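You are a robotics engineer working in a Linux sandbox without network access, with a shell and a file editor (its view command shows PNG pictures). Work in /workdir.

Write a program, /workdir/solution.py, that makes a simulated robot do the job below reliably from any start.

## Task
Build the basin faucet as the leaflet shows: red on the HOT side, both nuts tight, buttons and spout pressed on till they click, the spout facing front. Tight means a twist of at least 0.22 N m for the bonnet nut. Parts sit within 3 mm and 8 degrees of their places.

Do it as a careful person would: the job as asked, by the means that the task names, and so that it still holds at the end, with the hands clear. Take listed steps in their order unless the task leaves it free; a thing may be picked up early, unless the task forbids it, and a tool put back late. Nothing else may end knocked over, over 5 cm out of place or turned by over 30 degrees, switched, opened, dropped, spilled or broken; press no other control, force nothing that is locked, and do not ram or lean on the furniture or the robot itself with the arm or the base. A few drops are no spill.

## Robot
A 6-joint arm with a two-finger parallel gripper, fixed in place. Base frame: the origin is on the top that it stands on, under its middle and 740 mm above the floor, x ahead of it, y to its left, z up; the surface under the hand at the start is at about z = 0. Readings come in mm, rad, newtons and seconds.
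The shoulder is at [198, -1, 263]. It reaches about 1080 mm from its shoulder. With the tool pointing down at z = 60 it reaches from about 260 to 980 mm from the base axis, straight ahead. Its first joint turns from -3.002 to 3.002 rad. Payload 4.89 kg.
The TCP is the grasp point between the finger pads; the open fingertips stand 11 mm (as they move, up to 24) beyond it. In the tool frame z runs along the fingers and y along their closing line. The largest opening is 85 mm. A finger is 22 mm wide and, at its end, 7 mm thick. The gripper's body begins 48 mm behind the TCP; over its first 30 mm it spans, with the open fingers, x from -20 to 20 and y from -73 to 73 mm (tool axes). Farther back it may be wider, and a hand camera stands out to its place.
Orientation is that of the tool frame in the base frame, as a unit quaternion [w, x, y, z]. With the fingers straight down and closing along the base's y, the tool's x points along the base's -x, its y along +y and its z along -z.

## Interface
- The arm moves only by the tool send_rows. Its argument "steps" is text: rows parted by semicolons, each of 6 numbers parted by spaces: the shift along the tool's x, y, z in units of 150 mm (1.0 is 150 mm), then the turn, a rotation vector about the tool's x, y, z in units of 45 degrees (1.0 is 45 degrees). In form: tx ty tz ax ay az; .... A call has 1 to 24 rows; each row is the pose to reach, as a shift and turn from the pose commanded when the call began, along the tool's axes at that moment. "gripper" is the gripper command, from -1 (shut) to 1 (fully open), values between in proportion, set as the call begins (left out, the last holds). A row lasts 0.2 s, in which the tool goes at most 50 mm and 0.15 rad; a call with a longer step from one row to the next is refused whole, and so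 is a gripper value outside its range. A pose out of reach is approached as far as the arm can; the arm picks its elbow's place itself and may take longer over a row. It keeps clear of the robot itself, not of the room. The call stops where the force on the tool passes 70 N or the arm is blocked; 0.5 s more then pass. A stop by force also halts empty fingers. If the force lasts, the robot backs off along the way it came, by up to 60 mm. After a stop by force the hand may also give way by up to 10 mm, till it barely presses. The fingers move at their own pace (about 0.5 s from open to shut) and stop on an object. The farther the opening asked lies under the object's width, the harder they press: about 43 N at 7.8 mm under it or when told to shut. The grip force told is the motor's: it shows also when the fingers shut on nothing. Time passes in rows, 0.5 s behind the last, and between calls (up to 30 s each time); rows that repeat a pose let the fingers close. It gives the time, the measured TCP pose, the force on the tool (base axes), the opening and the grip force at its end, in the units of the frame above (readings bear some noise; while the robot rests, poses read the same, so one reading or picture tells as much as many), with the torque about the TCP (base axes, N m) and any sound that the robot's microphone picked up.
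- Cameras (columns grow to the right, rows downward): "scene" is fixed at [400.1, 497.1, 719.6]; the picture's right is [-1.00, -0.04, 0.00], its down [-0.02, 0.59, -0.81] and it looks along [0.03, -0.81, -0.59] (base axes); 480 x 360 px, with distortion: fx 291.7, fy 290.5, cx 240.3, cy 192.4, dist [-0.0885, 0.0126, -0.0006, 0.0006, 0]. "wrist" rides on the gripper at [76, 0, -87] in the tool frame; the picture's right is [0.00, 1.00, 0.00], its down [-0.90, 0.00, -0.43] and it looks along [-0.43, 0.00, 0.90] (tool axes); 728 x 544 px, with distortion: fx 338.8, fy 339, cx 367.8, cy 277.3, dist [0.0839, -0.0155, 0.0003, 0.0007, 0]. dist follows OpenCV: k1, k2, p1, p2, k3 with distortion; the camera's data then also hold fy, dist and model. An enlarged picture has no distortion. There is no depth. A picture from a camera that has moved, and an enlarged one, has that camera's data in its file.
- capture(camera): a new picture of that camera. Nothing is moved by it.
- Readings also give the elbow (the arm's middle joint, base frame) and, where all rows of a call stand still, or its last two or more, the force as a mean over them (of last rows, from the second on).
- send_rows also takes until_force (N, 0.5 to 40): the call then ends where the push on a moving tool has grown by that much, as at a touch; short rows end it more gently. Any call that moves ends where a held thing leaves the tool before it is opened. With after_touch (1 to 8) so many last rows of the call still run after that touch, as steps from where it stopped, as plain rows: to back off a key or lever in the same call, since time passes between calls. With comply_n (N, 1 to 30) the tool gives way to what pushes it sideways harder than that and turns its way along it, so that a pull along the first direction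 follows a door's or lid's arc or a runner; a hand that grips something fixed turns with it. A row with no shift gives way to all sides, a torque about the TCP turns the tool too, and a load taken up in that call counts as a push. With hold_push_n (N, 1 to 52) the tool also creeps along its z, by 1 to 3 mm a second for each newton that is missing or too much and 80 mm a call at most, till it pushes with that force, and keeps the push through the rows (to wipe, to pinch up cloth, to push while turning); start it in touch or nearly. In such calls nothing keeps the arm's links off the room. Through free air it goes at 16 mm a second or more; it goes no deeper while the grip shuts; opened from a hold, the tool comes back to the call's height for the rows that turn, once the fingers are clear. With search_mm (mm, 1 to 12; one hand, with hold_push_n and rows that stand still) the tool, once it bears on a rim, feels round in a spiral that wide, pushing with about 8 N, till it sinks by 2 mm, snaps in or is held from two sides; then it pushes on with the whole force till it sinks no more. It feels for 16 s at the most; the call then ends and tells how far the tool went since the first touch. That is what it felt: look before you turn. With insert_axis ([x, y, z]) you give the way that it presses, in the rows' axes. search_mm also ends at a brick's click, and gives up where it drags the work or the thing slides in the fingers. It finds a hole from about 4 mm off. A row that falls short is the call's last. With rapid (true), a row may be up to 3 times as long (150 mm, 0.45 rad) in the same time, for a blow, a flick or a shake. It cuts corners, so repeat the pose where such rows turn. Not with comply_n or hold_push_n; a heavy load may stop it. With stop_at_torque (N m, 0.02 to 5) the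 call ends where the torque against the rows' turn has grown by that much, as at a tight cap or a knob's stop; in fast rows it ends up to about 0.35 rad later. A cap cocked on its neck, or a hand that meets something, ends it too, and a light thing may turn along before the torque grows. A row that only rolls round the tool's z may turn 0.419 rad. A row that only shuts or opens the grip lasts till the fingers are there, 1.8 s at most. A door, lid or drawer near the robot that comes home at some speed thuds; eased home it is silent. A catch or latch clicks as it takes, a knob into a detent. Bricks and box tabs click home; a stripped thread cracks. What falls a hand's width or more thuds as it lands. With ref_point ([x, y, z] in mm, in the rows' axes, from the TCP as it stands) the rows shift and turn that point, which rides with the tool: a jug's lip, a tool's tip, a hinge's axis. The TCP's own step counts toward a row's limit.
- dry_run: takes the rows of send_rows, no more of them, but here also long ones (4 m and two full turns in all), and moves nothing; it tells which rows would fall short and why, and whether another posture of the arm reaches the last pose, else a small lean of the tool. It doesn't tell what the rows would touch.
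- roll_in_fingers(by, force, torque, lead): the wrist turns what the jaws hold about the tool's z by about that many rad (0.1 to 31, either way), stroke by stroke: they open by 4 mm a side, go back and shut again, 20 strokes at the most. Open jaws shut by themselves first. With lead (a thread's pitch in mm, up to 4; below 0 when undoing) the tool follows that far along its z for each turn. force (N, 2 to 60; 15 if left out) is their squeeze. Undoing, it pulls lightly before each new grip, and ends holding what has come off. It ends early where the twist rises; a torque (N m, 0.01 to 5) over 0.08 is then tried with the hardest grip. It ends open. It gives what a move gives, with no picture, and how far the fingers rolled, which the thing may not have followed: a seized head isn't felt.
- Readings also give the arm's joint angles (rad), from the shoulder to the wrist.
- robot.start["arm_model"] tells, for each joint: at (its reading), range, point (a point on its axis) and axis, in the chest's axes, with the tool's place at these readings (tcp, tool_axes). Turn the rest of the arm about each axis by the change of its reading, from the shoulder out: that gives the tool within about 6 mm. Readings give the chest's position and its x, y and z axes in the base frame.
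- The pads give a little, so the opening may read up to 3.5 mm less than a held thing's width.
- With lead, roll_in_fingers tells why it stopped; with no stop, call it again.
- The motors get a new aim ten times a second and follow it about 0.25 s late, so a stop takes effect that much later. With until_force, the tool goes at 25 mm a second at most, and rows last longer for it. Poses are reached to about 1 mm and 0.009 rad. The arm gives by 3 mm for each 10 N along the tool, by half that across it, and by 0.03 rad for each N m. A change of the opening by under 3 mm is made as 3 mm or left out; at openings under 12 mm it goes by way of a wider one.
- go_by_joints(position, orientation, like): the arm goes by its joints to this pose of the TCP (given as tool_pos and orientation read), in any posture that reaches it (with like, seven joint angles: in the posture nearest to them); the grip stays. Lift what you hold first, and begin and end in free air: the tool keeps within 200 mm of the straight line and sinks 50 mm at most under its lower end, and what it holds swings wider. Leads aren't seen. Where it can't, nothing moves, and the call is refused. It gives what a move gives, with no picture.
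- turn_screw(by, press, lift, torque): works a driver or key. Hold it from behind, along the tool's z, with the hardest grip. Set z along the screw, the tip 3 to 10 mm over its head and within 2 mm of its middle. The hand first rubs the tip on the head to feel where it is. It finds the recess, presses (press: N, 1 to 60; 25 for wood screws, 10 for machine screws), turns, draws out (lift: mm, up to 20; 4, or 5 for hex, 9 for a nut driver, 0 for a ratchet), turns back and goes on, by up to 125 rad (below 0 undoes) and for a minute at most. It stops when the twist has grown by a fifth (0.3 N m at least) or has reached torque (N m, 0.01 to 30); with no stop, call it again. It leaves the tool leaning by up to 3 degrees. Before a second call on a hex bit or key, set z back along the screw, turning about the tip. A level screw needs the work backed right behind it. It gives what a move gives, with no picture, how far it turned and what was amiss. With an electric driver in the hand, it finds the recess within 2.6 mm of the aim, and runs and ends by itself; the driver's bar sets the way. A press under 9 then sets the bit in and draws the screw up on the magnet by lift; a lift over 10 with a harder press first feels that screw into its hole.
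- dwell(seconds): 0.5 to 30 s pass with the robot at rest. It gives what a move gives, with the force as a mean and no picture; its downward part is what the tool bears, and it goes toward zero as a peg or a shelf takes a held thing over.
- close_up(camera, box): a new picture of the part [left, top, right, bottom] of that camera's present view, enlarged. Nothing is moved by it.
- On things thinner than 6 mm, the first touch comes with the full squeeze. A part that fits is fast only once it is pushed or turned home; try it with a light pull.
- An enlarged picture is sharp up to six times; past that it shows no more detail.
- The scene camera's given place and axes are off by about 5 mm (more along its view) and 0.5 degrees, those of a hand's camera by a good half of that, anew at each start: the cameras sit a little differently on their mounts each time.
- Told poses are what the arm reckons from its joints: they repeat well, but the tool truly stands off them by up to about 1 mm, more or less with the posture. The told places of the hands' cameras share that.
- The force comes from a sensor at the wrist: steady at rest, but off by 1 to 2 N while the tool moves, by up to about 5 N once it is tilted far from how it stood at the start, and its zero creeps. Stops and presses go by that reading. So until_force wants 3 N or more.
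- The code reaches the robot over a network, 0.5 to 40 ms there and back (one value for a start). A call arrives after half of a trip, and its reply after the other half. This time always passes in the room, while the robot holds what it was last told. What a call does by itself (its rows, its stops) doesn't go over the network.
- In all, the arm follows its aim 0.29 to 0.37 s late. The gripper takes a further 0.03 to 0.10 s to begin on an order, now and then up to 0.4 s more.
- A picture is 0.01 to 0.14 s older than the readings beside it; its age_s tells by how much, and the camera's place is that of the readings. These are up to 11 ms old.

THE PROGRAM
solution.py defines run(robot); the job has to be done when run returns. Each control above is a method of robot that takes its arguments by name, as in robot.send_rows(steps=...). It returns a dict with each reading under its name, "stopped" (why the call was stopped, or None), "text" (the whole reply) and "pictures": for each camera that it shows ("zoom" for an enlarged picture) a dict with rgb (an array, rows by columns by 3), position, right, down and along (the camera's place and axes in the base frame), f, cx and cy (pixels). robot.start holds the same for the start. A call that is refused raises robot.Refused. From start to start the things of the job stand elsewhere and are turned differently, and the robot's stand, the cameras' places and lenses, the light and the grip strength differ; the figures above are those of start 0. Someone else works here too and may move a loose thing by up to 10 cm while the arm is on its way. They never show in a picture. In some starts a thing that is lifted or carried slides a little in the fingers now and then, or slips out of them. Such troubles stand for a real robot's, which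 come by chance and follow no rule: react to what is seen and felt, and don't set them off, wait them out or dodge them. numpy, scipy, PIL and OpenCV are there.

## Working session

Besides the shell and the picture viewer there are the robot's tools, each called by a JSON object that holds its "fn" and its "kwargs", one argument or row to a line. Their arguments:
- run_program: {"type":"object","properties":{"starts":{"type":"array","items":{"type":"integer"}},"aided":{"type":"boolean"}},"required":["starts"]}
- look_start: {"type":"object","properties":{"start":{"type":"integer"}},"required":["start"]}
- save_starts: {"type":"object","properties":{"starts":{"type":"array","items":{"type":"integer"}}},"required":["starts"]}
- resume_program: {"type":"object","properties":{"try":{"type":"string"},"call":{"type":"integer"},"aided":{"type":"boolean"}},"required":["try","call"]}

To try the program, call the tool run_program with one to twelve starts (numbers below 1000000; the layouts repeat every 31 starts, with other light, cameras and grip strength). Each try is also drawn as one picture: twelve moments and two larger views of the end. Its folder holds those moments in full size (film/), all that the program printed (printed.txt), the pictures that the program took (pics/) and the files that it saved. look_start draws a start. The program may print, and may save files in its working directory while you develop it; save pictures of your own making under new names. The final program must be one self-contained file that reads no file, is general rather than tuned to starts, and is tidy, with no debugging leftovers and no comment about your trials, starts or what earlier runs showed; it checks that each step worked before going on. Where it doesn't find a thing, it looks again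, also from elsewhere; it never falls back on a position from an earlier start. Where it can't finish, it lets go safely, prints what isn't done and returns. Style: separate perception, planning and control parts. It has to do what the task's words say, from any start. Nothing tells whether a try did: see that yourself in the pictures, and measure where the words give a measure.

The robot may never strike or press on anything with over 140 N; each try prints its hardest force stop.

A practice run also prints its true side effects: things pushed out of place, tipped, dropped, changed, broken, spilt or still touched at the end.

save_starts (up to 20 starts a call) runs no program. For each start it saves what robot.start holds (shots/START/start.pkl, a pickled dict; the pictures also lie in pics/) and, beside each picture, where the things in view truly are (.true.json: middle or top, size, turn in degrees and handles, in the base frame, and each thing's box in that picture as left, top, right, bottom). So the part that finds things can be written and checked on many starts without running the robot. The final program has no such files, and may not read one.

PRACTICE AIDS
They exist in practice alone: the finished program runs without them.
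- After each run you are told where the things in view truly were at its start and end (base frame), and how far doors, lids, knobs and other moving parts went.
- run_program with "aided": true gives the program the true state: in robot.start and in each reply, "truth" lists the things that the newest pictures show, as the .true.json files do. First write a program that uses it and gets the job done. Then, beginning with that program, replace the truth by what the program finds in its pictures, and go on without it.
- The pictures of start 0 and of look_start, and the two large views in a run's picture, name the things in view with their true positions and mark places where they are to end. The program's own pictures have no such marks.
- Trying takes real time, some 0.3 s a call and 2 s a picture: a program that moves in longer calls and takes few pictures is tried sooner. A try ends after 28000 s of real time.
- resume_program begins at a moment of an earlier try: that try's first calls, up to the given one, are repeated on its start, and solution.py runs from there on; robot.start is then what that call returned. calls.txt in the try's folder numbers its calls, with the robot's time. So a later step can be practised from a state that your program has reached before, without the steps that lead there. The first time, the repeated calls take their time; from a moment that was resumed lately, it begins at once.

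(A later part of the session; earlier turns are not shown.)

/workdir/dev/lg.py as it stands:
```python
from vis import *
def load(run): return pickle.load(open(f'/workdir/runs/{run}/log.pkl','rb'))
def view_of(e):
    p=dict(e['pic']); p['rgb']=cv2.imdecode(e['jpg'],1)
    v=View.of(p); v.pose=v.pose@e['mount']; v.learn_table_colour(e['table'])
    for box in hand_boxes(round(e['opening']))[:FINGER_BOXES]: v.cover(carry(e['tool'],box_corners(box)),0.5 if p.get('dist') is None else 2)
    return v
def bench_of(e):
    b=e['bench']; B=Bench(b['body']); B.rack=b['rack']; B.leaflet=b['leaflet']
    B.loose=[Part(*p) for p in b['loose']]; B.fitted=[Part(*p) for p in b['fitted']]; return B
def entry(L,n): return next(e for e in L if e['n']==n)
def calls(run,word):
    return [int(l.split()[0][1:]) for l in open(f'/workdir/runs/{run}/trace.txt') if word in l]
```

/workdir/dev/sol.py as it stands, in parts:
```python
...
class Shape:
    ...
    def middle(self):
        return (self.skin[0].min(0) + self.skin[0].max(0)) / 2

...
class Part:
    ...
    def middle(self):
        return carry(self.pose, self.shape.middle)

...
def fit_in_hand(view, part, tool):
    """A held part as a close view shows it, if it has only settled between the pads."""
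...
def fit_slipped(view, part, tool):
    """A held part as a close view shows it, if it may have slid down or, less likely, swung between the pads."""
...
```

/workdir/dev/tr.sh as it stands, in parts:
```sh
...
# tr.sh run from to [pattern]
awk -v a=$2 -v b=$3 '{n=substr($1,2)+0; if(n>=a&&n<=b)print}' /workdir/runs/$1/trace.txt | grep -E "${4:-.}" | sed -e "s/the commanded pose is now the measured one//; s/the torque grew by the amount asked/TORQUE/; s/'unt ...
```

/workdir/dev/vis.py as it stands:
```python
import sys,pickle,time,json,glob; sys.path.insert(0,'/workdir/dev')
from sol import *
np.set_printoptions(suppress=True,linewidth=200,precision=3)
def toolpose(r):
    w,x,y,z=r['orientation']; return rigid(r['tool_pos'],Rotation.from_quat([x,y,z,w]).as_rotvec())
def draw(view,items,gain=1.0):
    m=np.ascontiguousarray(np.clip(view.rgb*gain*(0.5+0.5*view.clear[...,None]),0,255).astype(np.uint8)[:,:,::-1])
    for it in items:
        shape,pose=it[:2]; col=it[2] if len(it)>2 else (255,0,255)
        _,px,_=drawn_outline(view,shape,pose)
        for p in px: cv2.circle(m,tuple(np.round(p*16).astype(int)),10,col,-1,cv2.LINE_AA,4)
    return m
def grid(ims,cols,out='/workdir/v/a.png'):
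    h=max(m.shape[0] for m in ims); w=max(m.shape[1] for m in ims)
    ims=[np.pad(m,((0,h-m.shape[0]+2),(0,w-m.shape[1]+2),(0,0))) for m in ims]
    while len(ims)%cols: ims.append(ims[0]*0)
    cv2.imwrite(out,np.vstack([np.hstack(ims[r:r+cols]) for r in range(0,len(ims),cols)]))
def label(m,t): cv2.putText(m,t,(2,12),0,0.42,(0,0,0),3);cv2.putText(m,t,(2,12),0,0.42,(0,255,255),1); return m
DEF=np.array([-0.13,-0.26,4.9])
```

{"fn": "run_program", "kwargs": {
  "starts": [162,163,164,165,166,167,168,169,170,171,172,173],
  "aided": true
}}

```text
start 162: the program ran to its end; ended at 830 s after 520 calls; force stops 0; side effects: none; picture: runs/049_start162/film.png
truly, at the start (base frame, mm): valve cartridge middle [813.0, -169.0, 37.0], turned -164.0 degrees; trim cover middle [518.0, -86.0, 17.0], turned 45.0 degrees; cross handle middle [253.0, -316.0, 9.0], turned -171.0 degrees; valve cartridge middle [835.0, -439.0, 37.0], turned -3.0 degrees; trim cover middle [343.0, -266.0, 17.0], turned 129.0 degrees; cross handle middle [278.0, -141.0, 9.0], turned -83.0 degrees; spout seal middle [881.0, 14.0, 5.0], turned 174.0 degrees; lift rod middle [725.0, -292.0, 63.0], turned 156.0 degrees; bonnet nut middle [689.0, -26.0, 7.0], turned -7.0 degrees; index button middle [420.0, -276.0, 8.0], turned 106.0 degrees; bonnet nut middle [731.0, -109.0, 7.0], turned -131.0 degrees; index button middle [478.0, -250.0, 8.0], turned -161.0 degrees; swan spout middle [659.0, -308.0, 98.0], turned -24.0 degrees
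truly, at the end (base frame, mm): trim cover middle [498.0, -160.0, 67.0], turned 15.0 degrees; cross handle middle [603.0, -160.0, 93.0], turned -90.0 degrees; trim cover middle [603.0, -159.0, 67.0], turned 146.0 degrees; cross handle middle [498.0, -161.0, 93.0], turned -90.0 degrees; spout seal middle [550.0, -154.0, 55.0], turned -123.0 degrees; lift rod middle [552.0, -178.0, 87.0], turned 60.0 degrees; index button middle [603.0, -160.0, 110.0], turned 136.0 degrees; index button middle [498.0, -161.0, 110.0], turned -146.0 degrees; swan spout middle [550.0, -115.0, 137.0], turned -180.0 degrees; leaflet middle [526.0, -504.0, 133.0], turned 179.0 degrees
The faucet is built.

start 163: the program ran to its end; ended at 728 s after 431 calls; force stops 0; side effects: none; picture: runs/049_start163/film.png
truly, at the start (base frame, mm): valve cartridge middle [766.0, -272.0, 37.0], turned 109.0 degrees; trim cover middle [493.0, -368.0, 17.0], turned -147.0 degrees; cross handle middle [270.0, -317.0, 9.0], turned 70.0 degrees; valve cartridge middle [686.0, -245.0, 37.0], turned 114.0 degrees; trim cover middle [283.0, -150.0, 17.0], turned 168.0 degrees; cross handle middle [120.0, -355.0, 9.0], turned -165.0 degrees; spout seal middle [951.0, -238.0, 5.0], turned 52.0 degrees; lift rod middle [714.0, -340.0, 63.0], turned 180.0 degrees; bonnet nut middle [557.0, -96.0, 7.0], turned -153.0 degrees; index button middle [183.0, -327.0, 8.0], turned 169.0 degrees; bonnet nut middle [621.0, -113.0, 7.0], turned -159.0 degrees; index button middle [373.0, -432.0, 8.0], turned 64.0 degrees; swan spout middle [660.0, -382.0, 98.0], turned 0.0 degrees
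truly, at the end (base frame, mm): trim cover middle [501.0, -261.0, 67.0], turned -162.0 degrees; cross handle middle [502.0, -260.0, 93.0], turned 90.0 degrees; trim cover middle [398.0, -260.0, 67.0], turned 152.0 degrees; cross handle middle [398.0, -260.0, 93.0], turned -91.0 degrees; lift rod middle [452.0, -278.0, 87.0], turned 180.0 degrees; index button middle [502.0, -260.0, 110.0], turned -147.0 degrees; index button middle [398.0, -260.0, 110.0], turned 79.0 degrees; swan spout middle [450.0, -215.0, 137.0], turned -180.0 degrees; leaflet middle [534.0, -591.0, 133.0], turned -179.0 degrees
handle on the COLD side: the handle is no longer where it was
The faucet is built.

start 164: the program ran to its end; ended at 919 s after 538 calls; force stops 0; side effects: none; picture: runs/049_start164/film.png
truly, at the start (base frame, mm): valve cartridge middle [761.0, -66.0, 37.0], turned -137.0 degrees; trim cover middle [280.0, -342.0, 17.0], turned -18.0 degrees; cross handle middle [560.0, -439.0, 9.0], turned -152.0 degrees; valve cartridge middle [820.0, -133.0, 37.0], turned 100.0 degrees; trim cover middle [456.0, -368.0, 17.0], turned -22.0 degrees; cross handle middle [289.0, -451.0, 9.0], turned -175.0 degrees; spout seal middle [609.0, -130.0, 5.0], turned 43.0 degrees; lift rod middle [794.0, -372.0, 63.0], turned 163.0 degrees; bonnet nut middle [737.0, -242.0, 7.0], turned 177.0 degrees; index button middle [355.0, -273.0, 8.0], turned -98.0 degrees; bonnet nut middle [840.0, -202.0, 7.0], turned 173.0 degrees; index button middle [378.0, -416.0, 8.0], turned 158.0 degrees; swan spout middle [731.0, -396.0, 98.0], turned -17.0 degrees
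truly, at the end (base frame, mm): trim cover middle [497.0, -260.0, 67.0], turned -94.0 degrees; cross handle middle [498.0, -260.0, 93.0], turned -180.0 degrees; trim cover middle [602.0, -260.0, 67.0], turned 7.0 degrees; cross handle middle [602.0, -260.0, 93.0], turned -180.0 degrees; spout seal middle [550.0, -254.0, 55.0], turned 105.0 degrees; lift rod middle [548.0, -278.0, 87.0], turned -75.0 degrees; index button middle [602.0, -260.0, 110.0], turned -68.0 degrees; index button middle [498.0, -260.0, 110.0], turned -172.0 degrees; swan spout middle [550.0, -215.0, 137.0], turned 180.0 degrees; leaflet middle [582.0, -607.0, 133.0], turned -179.0 degrees
nut on the COLD side: the nut is no longer where it was
cover on the HOT side: the arm stopped on its way (stopped in row 8: the held thing left the tool; the commanded pose is now the measured one)
The faucet is built.

start 165: the program ran to its end; ended at 1104 s after 688 calls; force stops 0; side effects: none; picture: runs/049_start165/film.png
truly, at the start (base frame, mm): valve cartridge middle [871.0, -124.0, 37.0], turned 95.0 degrees; trim cover middle [507.0, -422.0, 17.0], turned 76.0 degrees; cross handle middle [116.0, -282.0, 9.0], turned -60.0 degrees; valve cartridge middle [756.0, -91.0, 37.0], turned -156.0 degrees; trim cover middle [252.0, -297.0, 17.0], turned 20.0 degrees; cross handle middle [360.0, -232.0, 9.0], turned -8.0 degrees; spout seal middle [916.0, -510.0, 5.0], turned -126.0 degrees; lift rod middle [766.0, -326.0, 63.0], turned 166.0 degrees; bonnet nut middle [655.0, -131.0, 7.0], turned -148.0 degrees; index button middle [192.0, -269.0, 8.0], turned 71.0 degrees; bonnet nut middle [832.0, -210.0, 7.0], turned 177.0 degrees; index button middle [421.0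, -410.0, 8.0], turned -128.0 degrees; swan spout middle [704.0, -353.0, 98.0], turned -14.0 degrees
truly, at the end (base frame, mm): trim cover middle [499.0, -261.0, 67.0], turned -21.0 degrees; cross handle middle [602.0, -260.0, 93.0], turned 0.0 degrees; trim cover middle [602.0, -260.0, 67.0], turned 49.0 degrees; cross handle middle [498.0, -260.0, 93.0], turned 0.0 degrees; spout seal middle [550.0, -254.0, 55.0], turned -85.0 degrees; lift rod middle [552.0, -278.0, 87.0], turned 144.0 degrees; index button middle [602.0, -260.0, 110.0], turned 134.0 degrees; index button middle [498.0, -260.0, 110.0], turned -115.0 degrees; swan spout middle [550.0, -215.0, 137.0], turned -179.0 degrees; leaflet middle [441.0, -604.0, 133.0], turned 178.0 degrees
nut on the HOT side: the nut is no longer where it was
cover on the COLD side: the arm stopped on its way (stopped in row 4: the held thing left the tool; the commanded pose is now the measured one)
The faucet is built.

start 166: the program ran to its end; ended at 814 s after 471 calls; force stops 0; side effects: none; picture: runs/049_start166/film.png
truly, at the start (base frame, mm): valve cartridge middle [886.0, -199.0, 37.0], turned -108.0 degrees; trim cover middle [638.0, -140.0, 17.0], turned 114.0 degrees; cross handle middle [489.0, -171.0, 9.0], turned 81.0 degrees; valve cartridge middle [686.0, -332.0, 37.0], turned 161.0 degrees; trim cover middle [594.0, -398.0, 17.0], turned 66.0 degrees; cross handle middle [384.0, -147.0, 9.0], turned -44.0 degrees; spout seal middle [740.0, -268.0, 5.0], turned -31.0 degrees; lift rod middle [849.0, -340.0, 63.0], turned 173.0 degrees; bonnet nut middle [724.0, -196.0, 7.0], turned 174.0 degrees; bonnet nut middle [803.0, -242.0, 7.0], turned 139.0 degrees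; index button middle [388.0, -433.0, 8.0], turned -46.0 degrees; swan spout middle [791.0, -374.0, 98.0], turned -7.0 degrees; leaflet middle [473.0, -611.0, 133.0], turned 180.0 degrees
truly, at the end (base frame, mm): trim cover middle [498.0, -260.0, 67.0], turned 84.0 degrees; cross handle middle [602.0, -260.0, 93.0], turned 1.0 degrees; trim cover middle [602.0, -260.0, 67.0], turned 66.0 degrees; cross handle middle [499.0, -260.0, 93.0], turned 0.0 degrees; spout seal middle [550.0, -254.0, 55.0], turned -15.0 degrees; lift rod middle [549.0, -279.0, 87.0], turned -45.0 degrees; index button middle [602.0, -260.0, 110.0], turned 135.0 degrees; index button middle [498.0, -260.0, 110.0], turned -16.0 degrees; swan spout middle [550.0, -215.0, 137.0], turned 179.0 degrees; leaflet middle [473.0, -611.0, 133.0], turned 180.0 degrees
The faucet is built.

start 167: the program ran to its end; ended at 754 s after 443 calls; force stops 0; side effects: none; picture: runs/049_start167/film.png
truly, at the start (base frame, mm): valve cartridge middle [449.0, 187.0, 37.0], turned 103.0 degrees; trim cover middle [850.0, -292.0, 17.0], turned -129.0 degrees; cross handle middle [746.0, -340.0, 9.0], turned 32.0 degrees; valve cartridge middle [652.0, -50.0, 37.0], turned 82.0 degrees; trim cover middle [694.0, -165.0, 17.0], turned 86.0 degrees; cross handle middle [833.0, -442.0, 9.0], turned -27.0 degrees; spout seal middle [458.0, -306.0, 5.0], turned 171.0 degrees; lift rod middle [410.0, 57.0, 63.0], turned -35.0 degrees; bonnet nut middle [402.0, -94.0, 7.0], turned -23.0 degrees; index button middle [726.0, -261.0, 8.0], turned 88.0 degrees; bonnet nut middle [270.0, -152.0, 7.0], turned -44.0 degrees; index button middle [797.0, -213.0, 8.0], turned -136.0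 degrees; swan spout middle [478.0, 60.0, 98.0], turned 145.0 degrees; valve rack middle [388.0, 71.0, 22.0], turned -35.0 degrees; leaflet middle [773.0, 72.0, 133.0], turned -48.0 degrees
truly, at the end (base frame, mm): trim cover middle [609.0, -242.0, 67.0], turned -130.0 degrees; cross handle middle [536.0, -168.0, 93.0], turned 45.0 degrees; trim cover middle [536.0, -168.0, 67.0], turned 100.0 degrees; cross handle middle [610.0, -242.0, 93.0], turned -45.0 degrees; spout seal middle [569.0, -209.0, 55.0], turned 140.0 degrees; lift rod middle [594.0, -190.0, 87.0], turned 0.0 degrees; index button middle [536.0, -168.0, 110.0], turned 88.0 degrees; index button middle [609.0, -242.0, 110.0], turned -152.0 degrees; swan spout middle [541.0, -237.0, 137.0], turned -45.0 degrees; leaflet middle [773.0, 72.0, 133.0], turned -48.0 degrees
The faucet is built.

start 168: the program ran to its end; ended at 2695 s after 1431 calls; force stops 0; side effects: none; picture: runs/049_start168/film.png
truly, at the start (base frame, mm): valve cartridge middle [537.0, -424.0, 37.0], turned -41.0 degrees; trim cover middle [227.0, -186.0, 17.0], turned -95.0 degrees; cross handle middle [356.0, -416.0, 9.0], turned -105.0 degrees; valve cartridge middle [611.0, -217.0, 37.0], turned -50.0 degrees; trim cover middle [62.0, -274.0, 17.0], turned 149.0 degrees; cross handle middle [38.0, -444.0, 9.0], turned 61.0 degrees; spout seal middle [423.0, -75.0, 5.0], turned 46.0 degrees; lift rod middle [554.0, -390.0, 63.0], turned 156.0 degrees; bonnet nut middle [539.0, -242.0, 7.0], turned 179.0 degrees; index button middle [145.0, -300.0, 8.0], turned -135.0 degrees; bonnet nut middle [609.0, -146.0, 7.0], turned 45.0 degrees; index button middle [235.0, -350.0, 8.0],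 turned -57.0 degrees; swan spout middle [488.0, -407.0, 98.0], turned -24.0 degrees
truly, at the end (base frame, mm): valve cartridge middle [402.0, -260.0, 75.0], turned -41.0 degrees; trim cover middle [297.0, -260.0, 67.0], turned -78.0 degrees; cross handle middle [356.0, -416.0, 9.0], turned -105.0 degrees; valve cartridge middle [298.0, -260.0, 75.0], turned -80.0 degrees; trim cover middle [402.0, -260.0, 67.0], turned -151.0 degrees; cross handle middle [-52.0, -419.0, 9.0], turned -120.0 degrees; spout seal middle [423.0, -75.0, 5.0], turned 46.0 degrees; lift rod middle [554.0, -390.0, 63.0], turned 156.0 degrees; index button middle [145.0, -300.0, 8.0], turned -135.0 degrees; index button middle [235.0, -350.0, 8.0], turned -57.0 degrees; swan spout middle [488.0, -407.0, 98.0], turned -24.0 degrees
handle on the HOT side: the fingers closed to 20 mm and missed the handle
handle on the HOT side: the fingers closed to 20 mm and missed the handle
handle on the HOT side: the handle couldn't be taken in a way to fit it
handle on the HOT side: the handle couldn't be taken in a way to fit it
handle on the HOT side: the handle couldn't be taken in a way to fit it
handle on the HOT side: the handle couldn't be taken in a way to fit it
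handle on the HOT side: the handle couldn't be taken in a way to fit it
handle on the HOT side: the handle couldn't be taken in a way to fit it
handle on the HOT side: the handle couldn't be taken in a way to fit it
handle on the HOT side: the handle couldn't be taken in a way to fit it
handle on the HOT side: the handle couldn't be taken in a way to fit it
handle on the HOT side: the handle couldn't be taken in a way to fit it
Giving up: the handle on the HOT side failed 12 times.
Not done: handle on the HOT side, handle on the COLD side, red button on the HOT side, blue button on the COLD side, spout seal, spout, lift rod.

start 169: the program ran to its end; ended at 1203 s after 723 calls; force stops 3, the hardest at 70 N; side effects: none; picture: runs/049_start169/film.png
truly, at the start (base frame, mm): valve cartridge middle [795.0, -262.0, 37.0], turned -176.0 degrees; trim cover middle [386.0, -145.0, 17.0], turned 83.0 degrees; cross handle middle [244.0, -321.0, 9.0], turned 153.0 degrees; valve cartridge middle [959.0, -219.0, 37.0], turned 70.0 degrees; trim cover middle [421.0, -382.0, 17.0], turned 59.0 degrees; cross handle middle [31.0, -301.0, 9.0], turned -100.0 degrees; spout seal middle [705.0, -281.0, 5.0], turned 151.0 degrees; lift rod middle [581.0, -352.0, 63.0], turned -176.0 degrees; bonnet nut middle [644.0, -96.0, 7.0], turned 143.0 degrees; index button middle [201.0, -433.0, 8.0], turned 162.0 degrees; bonnet nut middle [758.0, -177.0, 7.0], turned -178.0 degrees; index button middle [276.0, -436.0, 8.0], turned -56.0 degrees; swan spout middle [530.0, -397.0, 98.0], turned 4.0 degrees
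truly, at the end (base frame, mm): trim cover middle [398.0, -261.0, 67.0], turned 83.0 degrees; cross handle middle [502.0, -260.0, 93.0], turned 180.0 degrees; trim cover middle [502.0, -261.0, 67.0], turned 74.0 degrees; cross handle middle [397.0, -260.0, 93.0], turned -90.0 degrees; lift rod middle [448.0, -279.0, 87.0], turned -45.0 degrees; index button middle [502.0, -260.0, 110.0], turned -150.0 degrees; index button middle [398.0, -260.0, 110.0], turned -26.0 degrees; swan spout middle [450.0, -215.0, 137.0], turned -179.0 degrees; valve rack middle [607.0, -350.0, 22.0], turned -177.0 degrees; leaflet middle [531.0, -581.0, 133.0], turned 176.0 degrees
nut on the HOT side: the arm stopped on its way (stopped in row 5: the held thing left the tool; the commanded pose is now the measured one)
handle on the COLD side: the fingers closed to 20 mm and missed the handle
handle on the COLD side: the fingers closed to 20 mm and missed the handle
handle on the COLD side: the fingers closed to 20 mm and missed the handle
handle on the COLD side: the fingers closed to 20 mm and missed the handle
handle on the COLD side: the fingers closed to 20 mm and missed the handle
handle on the COLD side: the fingers closed to 20 mm and missed the handle
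handle on the COLD side: the fingers closed to 20 mm and missed the handle
The faucet is built.

start 170: the program ran to its end; ended at 770 s after 429 calls; force stops 0; side effects: none; picture: runs/049_start170/film.png
truly, at the start (base frame, mm): valve cartridge middle [913.0, -272.0, 37.0], turned -147.0 degrees; trim cover middle [44.0, -303.0, 17.0], turned -130.0 degrees; cross handle middle [297.0, -337.0, 9.0], turned 98.0 degrees; valve cartridge middle [563.0, -397.0, 37.0], turned -13.0 degrees; trim cover middle [212.0, -180.0, 17.0], turned -151.0 degrees; cross handle middle [454.0, -385.0, 9.0], turned -136.0 degrees; spout seal middle [679.0, -196.0, 5.0], turned -33.0 degrees; lift rod middle [724.0, -360.0, 63.0], turned -177.0 degrees; bonnet nut middle [521.0, -132.0, 7.0], turned 29.0 degrees; index button middle [182.0, -302.0, 8.0], turned -131.0 degrees; bonnet nut middle [700.0, -116.0, 7.0], turned -176.0 degrees; index button middle [267.0, -404.0, 8.0], turned 60.0 degrees; swan spout middle [673.0, -404.0, 98.0], turned 3.0 degrees
truly, at the end (base frame, mm): trim cover middle [502.0, -261.0, 67.0], turned -85.0 degrees; cross handle middle [502.0, -261.0, 93.0], turned 90.0 degrees; trim cover middle [398.0, -260.0, 67.0], turned -121.0 degrees; cross handle middle [398.0, -260.0, 93.0], turned -90.0 degrees; lift rod middle [448.0, -278.0, 87.0], turned -45.0 degrees; index button middle [502.0, -260.0, 110.0], turned -86.0 degrees; index button middle [398.0, -260.0, 110.0], turned 74.0 degrees; swan spout middle [450.0, -215.0, 137.0], turned -180.0 degrees; leaflet middle [382.0, -575.0, 133.0], turned 179.0 degrees
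The faucet is built.

start 171: the program ran to its end; ended at 722 s after 436 calls; force stops 0; side effects: none; picture: runs/049_start171/film.png
truly, at the start (base frame, mm): valve cartridge middle [23.0, 838.0, 37.0], turned 56.0 degrees; trim cover middle [264.0, 298.0, 17.0], turned -107.0 degrees; cross handle middle [380.0, 516.0, 9.0], turned -30.0 degrees; valve cartridge middle [193.0, 672.0, 14.0], turned -100.0 degrees; trim cover middle [147.0, 482.0, 17.0], turned -14.0 degrees; cross handle middle [268.0, 378.0, 9.0], turned -1.0 degrees; spout seal middle [351.0, 677.0, 5.0], turned -108.0 degrees; lift rod middle [346.0, 863.0, 63.0], turned -96.0 degrees; bonnet nut middle [175.0, 764.0, 7.0], turned 74.0 degrees; index button middle [449.0, 197.0, 8.0], turned -66.0 degrees; bonnet nut middle [161.0, 827.0, 7.0], turned -104.0 degrees; index button middle [366.0, 343.0, 8.0], turned 118.0 degrees; swan spout middle [382.0, 806.0, 98.0], turned 84.0 degrees; leaflet middle [572.0, 514.0, 133.0], turned -102.0 degrees
truly, at the end (base frame, mm): trim cover middle [260.0, 498.0, 67.0], turned -78.0 degrees; cross handle middle [260.0, 498.0, 93.0], turned 0.0 degrees; trim cover middle [260.0, 602.0, 67.0], turned -14.0 degrees; cross handle middle [260.0, 602.0, 93.0], turned 0.0 degrees; spout seal middle [254.0, 550.0, 55.0], turned -114.0 degrees; lift rod middle [278.0, 548.0, 87.0], turned 45.0 degrees; index button middle [260.0, 602.0, 110.0], turned -26.0 degrees; index button middle [260.0, 498.0, 110.0], turned 148.0 degrees; swan spout middle [215.0, 550.0, 137.0], turned -90.0 degrees; leaflet middle [572.0, 514.0, 133.0], turned -102.0 degrees
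The faucet is built.

start 172: the program ran to its end; ended at 979 s after 634 calls; force stops 0; side effects: none; picture: runs/049_start172/film.png
truly, at the start (base frame, mm): valve cartridge middle [838.0, -48.0, 37.0], turned 151.0 degrees; trim cover middle [616.0, -140.0, 17.0], turned -38.0 degrees; cross handle middle [377.0, -263.0, 9.0], turned 84.0 degrees; valve cartridge middle [584.0, -356.0, 37.0], turned 52.0 degrees; trim cover middle [326.0, -345.0, 17.0], turned -73.0 degrees; cross handle middle [254.0, -478.0, 9.0], turned -11.0 degrees; spout seal middle [896.0, -157.0, 5.0], turned -165.0 degrees; lift rod middle [792.0, -365.0, 63.0], turned 157.0 degrees; bonnet nut middle [708.0, -106.0, 7.0], turned 163.0 degrees; index button middle [297.0, -414.0, 8.0], turned 174.0 degrees; bonnet nut middle [804.0, -218.0, 7.0], turned -153.0 degrees; index button middle [434.0, -407.0, 8.0], turned -177.0 degrees; swan spout middle [726.0, -382.0, 98.0], turned -23.0 degrees; leaflet middle [623.0, -579.0, 133.0], turned -179.0 degrees
truly, at the end (base frame, mm): trim cover middle [602.0, -260.0, 67.0], turned -53.0 degrees; cross handle middle [602.0, -260.0, 93.0], turned 90.0 degrees; trim cover middle [497.0, -260.0, 67.0], turned -74.0 degrees; cross handle middle [498.0, -260.0, 93.0], turned 0.0 degrees; spout seal middle [550.0, -254.0, 55.0], turned -172.0 degrees; lift rod middle [548.0, -278.0, 87.0], turned 122.0 degrees; index button middle [602.0, -260.0, 110.0], turned -139.0 degrees; index button middle [498.0, -260.0, 110.0], turned -161.0 degrees; swan spout middle [550.0, -215.0, 137.0], turned -180.0 degrees; leaflet middle [623.0, -579.0, 133.0], turned -179.0 degrees
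spout seal: the seal is no longer where it was
The faucet is built.

start 173: the program ran to its end; ended at 784 s after 481 calls; force stops 0; side effects: none; picture: runs/049_start173/film.png
truly, at the start (base frame, mm): valve cartridge middle [430.0, 258.0, 37.0], turned -122.0 degrees; trim cover middle [939.0, -321.0, 17.0], turned 97.0 degrees; cross handle middle [480.0, -286.0, 9.0], turned -107.0 degrees; valve cartridge middle [391.0, -208.0, 37.0], turned 10.0 degrees; trim cover middle [591.0, -474.0, 17.0], turned -16.0 degrees; cross handle middle [632.0, -111.0, 9.0], turned 128.0 degrees; spout seal middle [429.0, -175.0, 5.0], turned 125.0 degrees; lift rod middle [374.0, 56.0, 63.0], turned -60.0 degrees; bonnet nut middle [384.0, -95.0, 7.0], turned -12.0 degrees; index button middle [839.0, -380.0, 8.0], turned -68.0 degrees; bonnet nut middle [328.0, -58.0, 7.0], turned -67.0 degrees; index button middle [715.0, -221.0, 8.0], turned -146.0 degrees; swan spout middle [437.0, 30.0, 98.0], turned 120.0 degrees; leaflet middle [776.0, 23.0, 133.0], turned -38.0 degrees; valve rack middle [360.0, 78.0, 22.0], turned -60.0 degrees
truly, at the end (base frame, mm): trim cover middle [536.0, -168.0, 67.0], turned 82.0 degrees; cross handle middle [536.0, -169.0, 93.0], turned -135.0 degrees; trim cover middle [610.0, -242.0, 67.0], turned -46.0 degrees; cross handle middle [609.0, -241.0, 93.0], turned 135.0 degrees; spout seal middle [568.0, -209.0, 55.0], turned 143.0 degrees; lift rod middle [588.0, -193.0, 87.0], turned 168.0 degrees; index button middle [536.0, -169.0, 110.0], turned -68.0 degrees; index button middle [609.0, -242.0, 110.0], turned -160.0 degrees; swan spout middle [541.0, -237.0, 137.0], turned -45.0 degrees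; leaflet middle [776.0, 23.0, 133.0], turned -38.0 degrees
The faucet is built.
```

```bash
cd /workdir; n=$(grep -n "build_in spout " runs/049_start167/trace.txt | tail -1 | cut -d: -f1); tail -n +$n runs/049_start167/trace.txt | sed -e "s/the commanded pose is now the measured one//; s/   */ /g; s/'until_force'/uf/" | cut -c1-190 | head -48
```

```text
[402 682s] build_in spout -> None (18.0s)
[404 686s] truth [('ft rod', (-300.8, 70.3), 4.0, 2, -35.0)]
[404 686s] part_on_rack -> rod@[-303.2 71.4 4. ] lean2.3 q0.66 
[404 686s] bench rod[-301 72]0.59, cover[-251 256]0.09 L90
[405 686s] truth [('ft rod', (-300.8, 70.3), 4.0, 2, -35.0)]
[405 686s] pinpoint -> rod@[-302.8 71.3 4. ] lean2.3 q0.60 
[407 690s] truth [('ft rod', (-300.8, 70.3), 4.0, 2, -35.0)]
[409 694s] truth [('ft rod', (-300.8, 70.3), 4.0, 2, -35.0)]
[409 694s] fit_freely -> rod@[-301.9 70. 4.4] lean2.2 q0.54 
[409 694s] grasps rod@[-301.9 70. 4.4] lean2.2 q0.59 lift rod -> [Grasp(c3.3 o31 w13 fit1 tilt0 [ 0. -0. 119.63]), Grasp(c3.3 o31 w13 fit1 tilt0 [ 0. 0. 119.63]), Grasp(c3.3 o31 w13 fit1 til
[411 696s] send 2 {'gripper': -0.27} [-296.9 74.3 172.2] j6 2.751 F [0.1, 0.1, 1.6] Mz 0.0 w 31.3 g 0.0 
[412 696s] truth [('ft rod', (-300.8, 70.3), 4.0, 2, -35.0)]
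[412 696s] pinpoint -> rod@[-302.2 69. 4.4] lean2.2 q0.64 
[413 698s] send 2 [-297.1 73.5 172.4] j6 2.749 F [0.0, 0.0, 1.4] Mz 0.0 w 31.3 g 0.1 
[414 701s] send 11 {uf: 6} [-298.4 72.8 124.9] j6 2.749 F [-0.1, 0.0, 1.6] Mz 0.01 w 31.3 g 0.0 
[415 702s] send 1 {'gripper': -1.0} [-298.3 72.8 125. ] j6 2.749 F [-0.1, 0.2, 1.9] Mz 0.01 w 13.0 g 49.3 
[416 702s] truth [('ft rod', (-300.8, 70.3), 4.0, 2, -35.0)]
[416 702s] fit_in_hand -> rod@[-301.6 69.4 4.4] lean1.9 q0.63 
[416 702s] fit_slipped -> rod@[-305.9 63.7 4.3] lean5.0 q0.68 
[416 702s] check_load 3.50 -> True 
[419 708s] truth [('t seal', (-0.4, -5.9), 50.0, 0, 140.0), ('ft rod', (-0.4, 18.3), 144.0, 0, 0.0)]
[419 708s] fit_in_hand -> rod@[ 0.3 14.2 144.4] lean1.1 q0.59 
[419 708s] fit_slipped -> rod@[ 0.2 7.5 141.3] lean3.8 q0.62 
[419 708s] check_load -> False 
[420 710s] send 2 [ 0.1 19.1 287.3] j6 1.772 F [0.3, -0.3, 0.1] Mz -0.04 w 13.0 g 49.7 
[421 712s] send 2 [ -0.5 21.3 269.1] j6 1.745 F [0.6, -0.5, 1.2] Mz 0.02 w 13.0 g 49.8 
[422 712s] truth [('ft rod', (-1.1, 24.7), 148.0, 4, 0.0)]
[422 712s] fit_in_hand -> rod@[ -0. 18.4 144.9] lean0.2 q0.56 
[422 712s] fit_slipped -> rod@[ 0. 15.8 141.7] lean0.1 q0.55 
[422 712s] check_load -> True 
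[423 713s] send 2 [ -0.5 21.4 269. ] j6 1.747 F [0.5, -0.4, 0.9] Mz 0.01 w 13.0 g 49.7 
[423 713s] bring lift rod -> Placing(c1.5 o31 seat1 [ 0. 18. 28.]) (1.9s)
[424 719s] send 24 {uf: 5} [ -0.2 21.4 175.9] j6 1.747 F [0.4, -0.4, 0.6] Mz 0.01 w 13.0 g 49.9 
[425 721s] send 8 {uf: 5} [ -0.7 21.1 148.8] j6 1.745 F [1.4, 1.3, 1.2] Mz 0.01 w 13.0 g 49.2 
[426 722s] send 2 [ -0.5 21.3 151.8] j6 1.747 F [0.2, -0.4, 0.0] Mz -0.02 w 13.0 g 49.3 
[427 723s] send 2 [ 3.6 21. 151.5] j6 1.745 F [0.3, 0.3, 0.6] Mz -0.02 w 13.0 g 50.0 
[428 724s] send 3 {uf: 5} [ 4.1 21.1 148.8] j6 1.745 F [0.4, -0.1, 1.4] Mz -0.02 w 13.0 g 50.0 stopped in row 3: touch
[429 726s] send 1 {'gripper': -0.27} [ 4.1 21.1 148.8] j6 1.745 F [0.3, -0.4, 1.3] Mz -0.01 w 31.0 g 0.1 
[431 727s] truth [('t seal', (-0.4, -5.9), 50.0, 0, 140.0), ('ft rod', (3.9, 25.3), 27.0, 5, 0.0)]
[433 734s] send 1 {'gripper': 0.41} [ 0.5 18.2 210. ] j6 -0.803 F [0.2, -0.5, 0.7] Mz 0.0 w 60.1 g 0.0 
[434 734s] truth [('t seal', (-0.4, -5.9), 50.0, 0, 140.0), ('ft rod', (3.9, 25.3), 27.0, 5, 0.0)]
[436 737s] truth [('t seal', (-0.4, -5.9), 50.0, 0, 140.0), ('ft rod', (3.9, 25.3), 27.0, 5, 0.0)]
[436 737s] inspect lift rod -> rod@[-0.5 17.6 28.6] lean3.0 q0.56 
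[436 737s] build_in lift rod -> None (5.2s)
[438 744s] send 1 {'gripper': 0.41} [-51.4 0.1 166.1] j6 0.398 F [0.7, -0.2, 0.9] Mz 0.01 w 60.1 g 0.1 
[439 744s] truth [(' cover', (-52.7, -0.1), 50.0, 0, 100.0), ('button', (-52.7, -0.1), 102.0, 0, 88.0), ('et nut', (-52.7, -0.1), 57.0, 0, 18.0)]
[439 744s] part_on_axis -> handle@[-51.9 0.5 85.4] lean0.1 q0.50 
[439 744s] inspect handle on the HOT side -> handle@[-51.9 0.5 85.4] lean0.1 q0.50 
```

```bash
cd /workdir/dev; cat > t33.py <<'EOF'
from lg import *
import glob,re
for f in sorted(glob.glob('/workdir/runs/0[34]*/log.pkl')):
    run=f.split('/')[-2]; tr=open(f.replace('log.pkl','trace.txt')).read()
    if 'ft rod' not in tr or 'bring lift rod' not in tr: continue
    L=load(run); es=[e for e in L if e['load'] and e['load'][0]=='rod' and e['truth']]
    for e in es:
        t=[t for t in e['truth'] if t['name']=='lift rod']
        if not t: continue
        c=np.array(t[0]['centre']); tool=e['tool']; ex=Part('rod',tool@e['load'][1])
        if ex.middle[2]<120: continue
        v=view_of(e); a=fit_in_hand(v,ex,tool); b=fit_slipped(v,ex,tool)
        loc=lambda p:((p.middle-c)@tool[:3,:3]).round(1)
        print(run[:12],e['n'],'tilt',t[0]['tilt'],'prior',loc(ex),'hand',loc(a),round(a.score,2),'slid',loc(b),round(b.score,2),flush=True)
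EOF
python3 t33.py 2>&1 | sed 's/  */ /g' | cut -c1-130
cd ..; for r in runs/04[69]_*; do grep -A8 "bring lift rod" $r/trace.txt | grep -E "send 2  " | tail -2 | grep -o "F \[[^]]*\]" | tr '\n' ' '; echo; done | paste - - | sed 's/F //g; s/, /,/g'
```

```text
031_start62 411 tilt 0 prior [-0.2 0.2 -0.3] hand [-0.3 0.1 -0.3] 0.79 slid [-0.2 0.1 -0.6] 0.79
031_start65 426 tilt 0 prior [-0.1 0.4 -1. ] hand [-0.5 0.8 -1. ] 0.85 slid [-0.6 0.8 -1. ] 0.84
031_start66 502 tilt 1 prior [1.4 1. 0. ] hand [0.8 1. 0. ] 0.59 slid [-2. 0.9 2.9] 0.62
031_start68 438 tilt 1 prior [-0.1 0.7 -0.5] hand [ 0.1 0.4 -0.5] 0.79 slid [ 0. 0.4 -0.4] 0.81
031_start75 447 tilt 0 prior [-0.9 0.2 -1.3] hand [ 0.1 0. -1.3] 0.72 slid [-1.2 3.3 -1.7] 0.56
031_start76 511 tilt 0 prior [-0.1 0.6 -0.3] hand [-1. 0.2 -0.4] 0.72 slid [-0.8 0.1 -0.6] 0.73
031_start77 463 tilt 1 prior [ 0.5 -0.8 0.1] hand [ 0.6 -0.8 0.1] 0.56 slid [ 0.4 2.3 -3.2] 0.61
031_start78 466 tilt 1 prior [-0.4 0.4 -0.4] hand [-0.8 0.3 -0.4] 0.82 slid [-0.8 0.3 -0.4] 0.82
031_start88 532 tilt 1 prior [ 0.2 -0.3 0.2] hand [ 0.1 -0.1 0.2] 0.83 slid [ 0.2 -0.1 0. ] 0.82
031_start90 394 tilt 1 prior [-0. 0.3 -1.8] hand [ 0.7 -0.1 -1.8] 0.77 slid [ 0.3 -0.2 -1.2] 0.8
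044_start140 204 tilt 1 prior [-2.1 -0.6 -0. ] hand [ 0.1 -0.2 0.3] 0.73 slid [-2.8 -0.2 4.3] 0.71
044_start145 201 tilt 0 prior [-1.4 1. -0.9] hand [-1. 0.8 -0.4] 0.75 slid [-1.1 0.8 -0.2] 0.74
045_start141 237 tilt 0 prior [-1.1 -1.1 -0.1] hand [-1. -0.5 0.2] 0.77 slid [-1.1 -0.5 0.4] 0.78
045_start146 182 tilt 1 prior [ 0.1 0.6 -2.6] hand [ 0.7 0.5 -2.2] 0.75 slid [-0.9 0.5 0.7] 0.75
048_start159 18 tilt 0 prior [-1. -0.9 -0.9] hand [-1.1 0.1 -0.9] 0.82 slid [-1.1 0.1 -1. ] 0.83
049_start162 497 tilt 0 prior [-0.9 -0.7 -0. ] hand [-1.2 -0.7 -0. ] 0.84 slid [-1. -0.7 -0.3] 0.84
049_start163 410 tilt 0 prior [-0.2 -0.1 -1. ] hand [-0.5 0.2 -1. ] 0.82 slid [-0.5 0.2 -1.1] 0.81
049_start164 519 tilt 1 prior [-0.2 -0.1 -0.9] hand [-0.5 0.4 -0.9] 0.59 slid [ 1.7 -2.7 -3.9] 0.54
049_start165 668 tilt 1 prior [-0.1 -0.9 -0.3] hand [-0. -1.1 -0.3] 0.84 slid [ 0.5 -1.2 -1.1] 0.84
049_start166 452 tilt 0 prior [ 0.2 -0.2 -0.2] hand [ 0.5 -0.3 -0.2] 0.59 slid [ 3.2 2.7 -3.1] 0.6
049_start167 419 tilt 0 prior [ 0. 0.4 -0.3] hand [-2.9 0.7 -0.3] 0.59 slid [-6.8 0.7 2.8] 0.62
049_start167 422 tilt 4 prior [-6.8 1.1 2.7] hand [-6.5 1.2 2.7] 0.56 slid [-9.3 1.1 5.8] 0.55
049_start169 703 tilt 0 prior [-0.4 0.6 -0.1] hand [-0.6 0.4 -0.1] 0.58 slid [-5.9 0.4 3.3] 0.62
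049_start170 409 tilt 0 prior [ 0.3 -0.1 -1.3] hand [-0.1 -0.1 -1.3] 0.55 slid [-4.2 -0.1 1.7] 0.57
049_start171 416 tilt 1 prior [ 0.4 0.3 -0.7] hand [ 0.5 0.1 -0.7] 0.62 slid [-1.6 3.5 0.1] 0.6
049_start172 567 tilt 0 prior [-0.4 1.3 -2.2] hand [-1. 1.3 -2.2] 0.81 slid [-2.9 1.3 0.8] 0.81
049_start172 591 tilt 1 prior [ 0.9 -1.6 -2. ] hand [ 0.7 -1.4 -2. ] 0.65 slid [-3.1 -1.1 1.5] 0.64
049_start172 615 tilt 1 prior [-0.4 -1.4 -1.8] hand [-1.9 -1.3 -1.7] 0.74 slid [-3.2 -1.4 1.2] 0.79
049_start173 459 tilt 2 prior [-4.5 0.3 0.4] hand [-3.8 0.5 0.4] 0.47 slid [-10.2 2.2 5.8] 0.58
[0.3,0.6,-0.4] [3.9,1.0,-1.7] 	[-1.1,0.7,-0.3] [1.6,-1.0,-0.9] 
[0.4,0.4,-1.7] [-1.1,-1.9,-1.2] 	[-0.4,-0.1,0.0] [-3.9,0.4,-0.1] 
[0.4,-0.7,-0.2] [4.3,-1.1,-0.8] 	[-0.5,0.1,-1.1] [-4.6,-0.9,-0.2] 
[0.0,-0.4,-0.5] [-3.3,-0.5,-0.3] 	[0.2,0.9,0.0] [3.1,0.3,-1.4] 
[0.2,-0.3,0.1] [-3.1,-0.2,1.3] 	[-0.4,0.8,-0.3] [-2.9,-0.4,0.3] 
[0.2,0.1,-0.4] [3.7,-0.4,-0.6] 	[-0.2,0.0,-0.2] [3.1,0.8,-0.9] 
[-0.6,-0.2,0.1] [-3.2,-1.0,-0.2] 	[0.4,-0.1,1.1] [-3.2,-0.9,1.7] 
[0.5,-0.2,1.2] [4.4,-1.3,0.8] 	[-0.9,0.0,-0.9] [-4.1,-0.6,0.5] 
[-0.2,0.9,-1.1] [1.7,0.3,-1.1] 	[0.2,-0.4,0.0] [0.3,0.3,0.6] 
	[1.2,-0.3,0.8] [4.1,0.2,0.8] 
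[0.7,-0.1,-0.4] [3.1,-0.6,-0.1] 	[0.5,-0.3,-0.8] [0.8,3.5,-1.2] 
[0.8,-0.3,-0.3] [3.7,-1.0,0.1] 	[-1.0,-0.1,1.1] [-2.6,1.9,1.1] 
```

```bash
cd /workdir; grep -h -E "SETBACK the (rod|spout) (stuck|hangs|slid)" runs/0[2-4]*/trace.txt | sed 's/^\[[^]]*\]//' | sort | uniq -c; for r in runs/0[34]*; do [ -f $r/trace.txt ] && grep -A9 "bring lift rod" $r/trace.txt | grep search_mm | sed "s/^.*search_mm/$(basename $r)/" | cut -c1-22,75-200 | head -2; done | cut -c1-150; cd dev; sed "s/'ft rod' not in tr or 'bring lift rod'/'bring spout'/; s/=='rod'/=='spout'/; s/'lift rod'\]/'swan spout']/; s/Part('rod'/Part('spout'/; s/0\[34\]\*/04[59]*/; s/<120/<170/" t33.py > t34.py;  python3 t34.py 2>&1 | sed 's/  */ /g' | cut -c1-130
```

```text
049_start173': 2} [  1 12.4 g 38.1 the tool went since the first touch: [-1.4, -2.3, -28.8] | stopped in row 3: it sank and bears again, or is held 
045_start141 121 tilt 6 prior [ 2.4 -0.3 -3.2] hand [ 1.6 -1.1 -3.7] 0.32 slid [ 2526.2 1084. -2260.8] 0.0
045_start141 145 tilt 6 prior [ 1.4 -0.9 -2.7] hand [ 0.1 -0.9 -3. ] 0.33 slid [ 6320.5 2722.7 -5768.3] 0.0
045_start144 107 tilt 5 prior [ 1.9 0.1 -2.9] hand [ 1.5 0.1 -2.9] 0.37 slid [ 20575.9 7933.9 -18246.1] 0.0
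045_start146 121 tilt 1 prior [-1.5 -1.3 0.1] hand [-1.6 -1.1 0.3] 0.38 slid [ 0.6 -1. -1.7] 0.4
045_start147 114 tilt 1 prior [-1.1 0.1 0.3] hand [-1.6 -0.4 0.4] 0.45 slid [-1.4 -0.2 -0.2] 0.54
049_start162 473 tilt 1 prior [ 0. 0.4 -0.2] hand [ 0.9 0.1 -0.2] 0.59 slid [0.7 0.2 0.3] 0.58
049_start163 386 tilt 1 prior [ 0.2 -0.8 -0.2] hand [ 0.7 -1.1 -0.1] 0.62 slid [ 0.5 -1. 0.7] 0.62
049_start164 496 tilt 1 prior [-0.1 0.9 -0.8] hand [-0.2 1. -0.6] 0.63 slid [-0.3 1.2 0.1] 0.64
049_start165 643 tilt 0 prior [-1.6 0.7 -0.5] hand [-0.1 0. -0.7] 0.56 slid [-0.1 -0. -0.2] 0.56
049_start166 428 tilt 0 prior [ 0.8 0.8 -0.3] hand [ 1.5 0.9 -0.7] 0.59 slid [0.2 1.3 1.3] 0.59
049_start167 394 tilt 0 prior [ 0.1 1. -0.8] hand [-0.1 1.2 -0.8] 0.62 slid [-0. 1.2 -0.6] 0.62
049_start169 678 tilt 0 prior [-0.7 -0.4 -0.4] hand [ 0.1 -0.1 -0.7] 0.55 slid [-1.9 0.1 5.4] 0.57
049_start170 385 tilt 1 prior [ 0.2 -0.3 1.2] hand [ 1.1 -0.8 1. ] 0.54 slid [ 1.1 -0.8 1.2] 0.53
049_start171 391 tilt 1 prior [0.5 1.4 1.7] hand [0.2 1.3 1.7] 0.57 slid [ 1.1 1.8 -0.3] 0.57
049_start172 543 tilt 1 prior [-1.1 -1.7 0.1] hand [ 0. -1.2 -0.2] 0.62 slid [-0.6 -1.4 1.8] 0.62
049_start173 435 tilt 0 prior [-0.6 -0.1 1.2] hand [-0.4 -0.8 1. ] 0.61 slid [-0.8 -0.9 1.3] 0.6
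```

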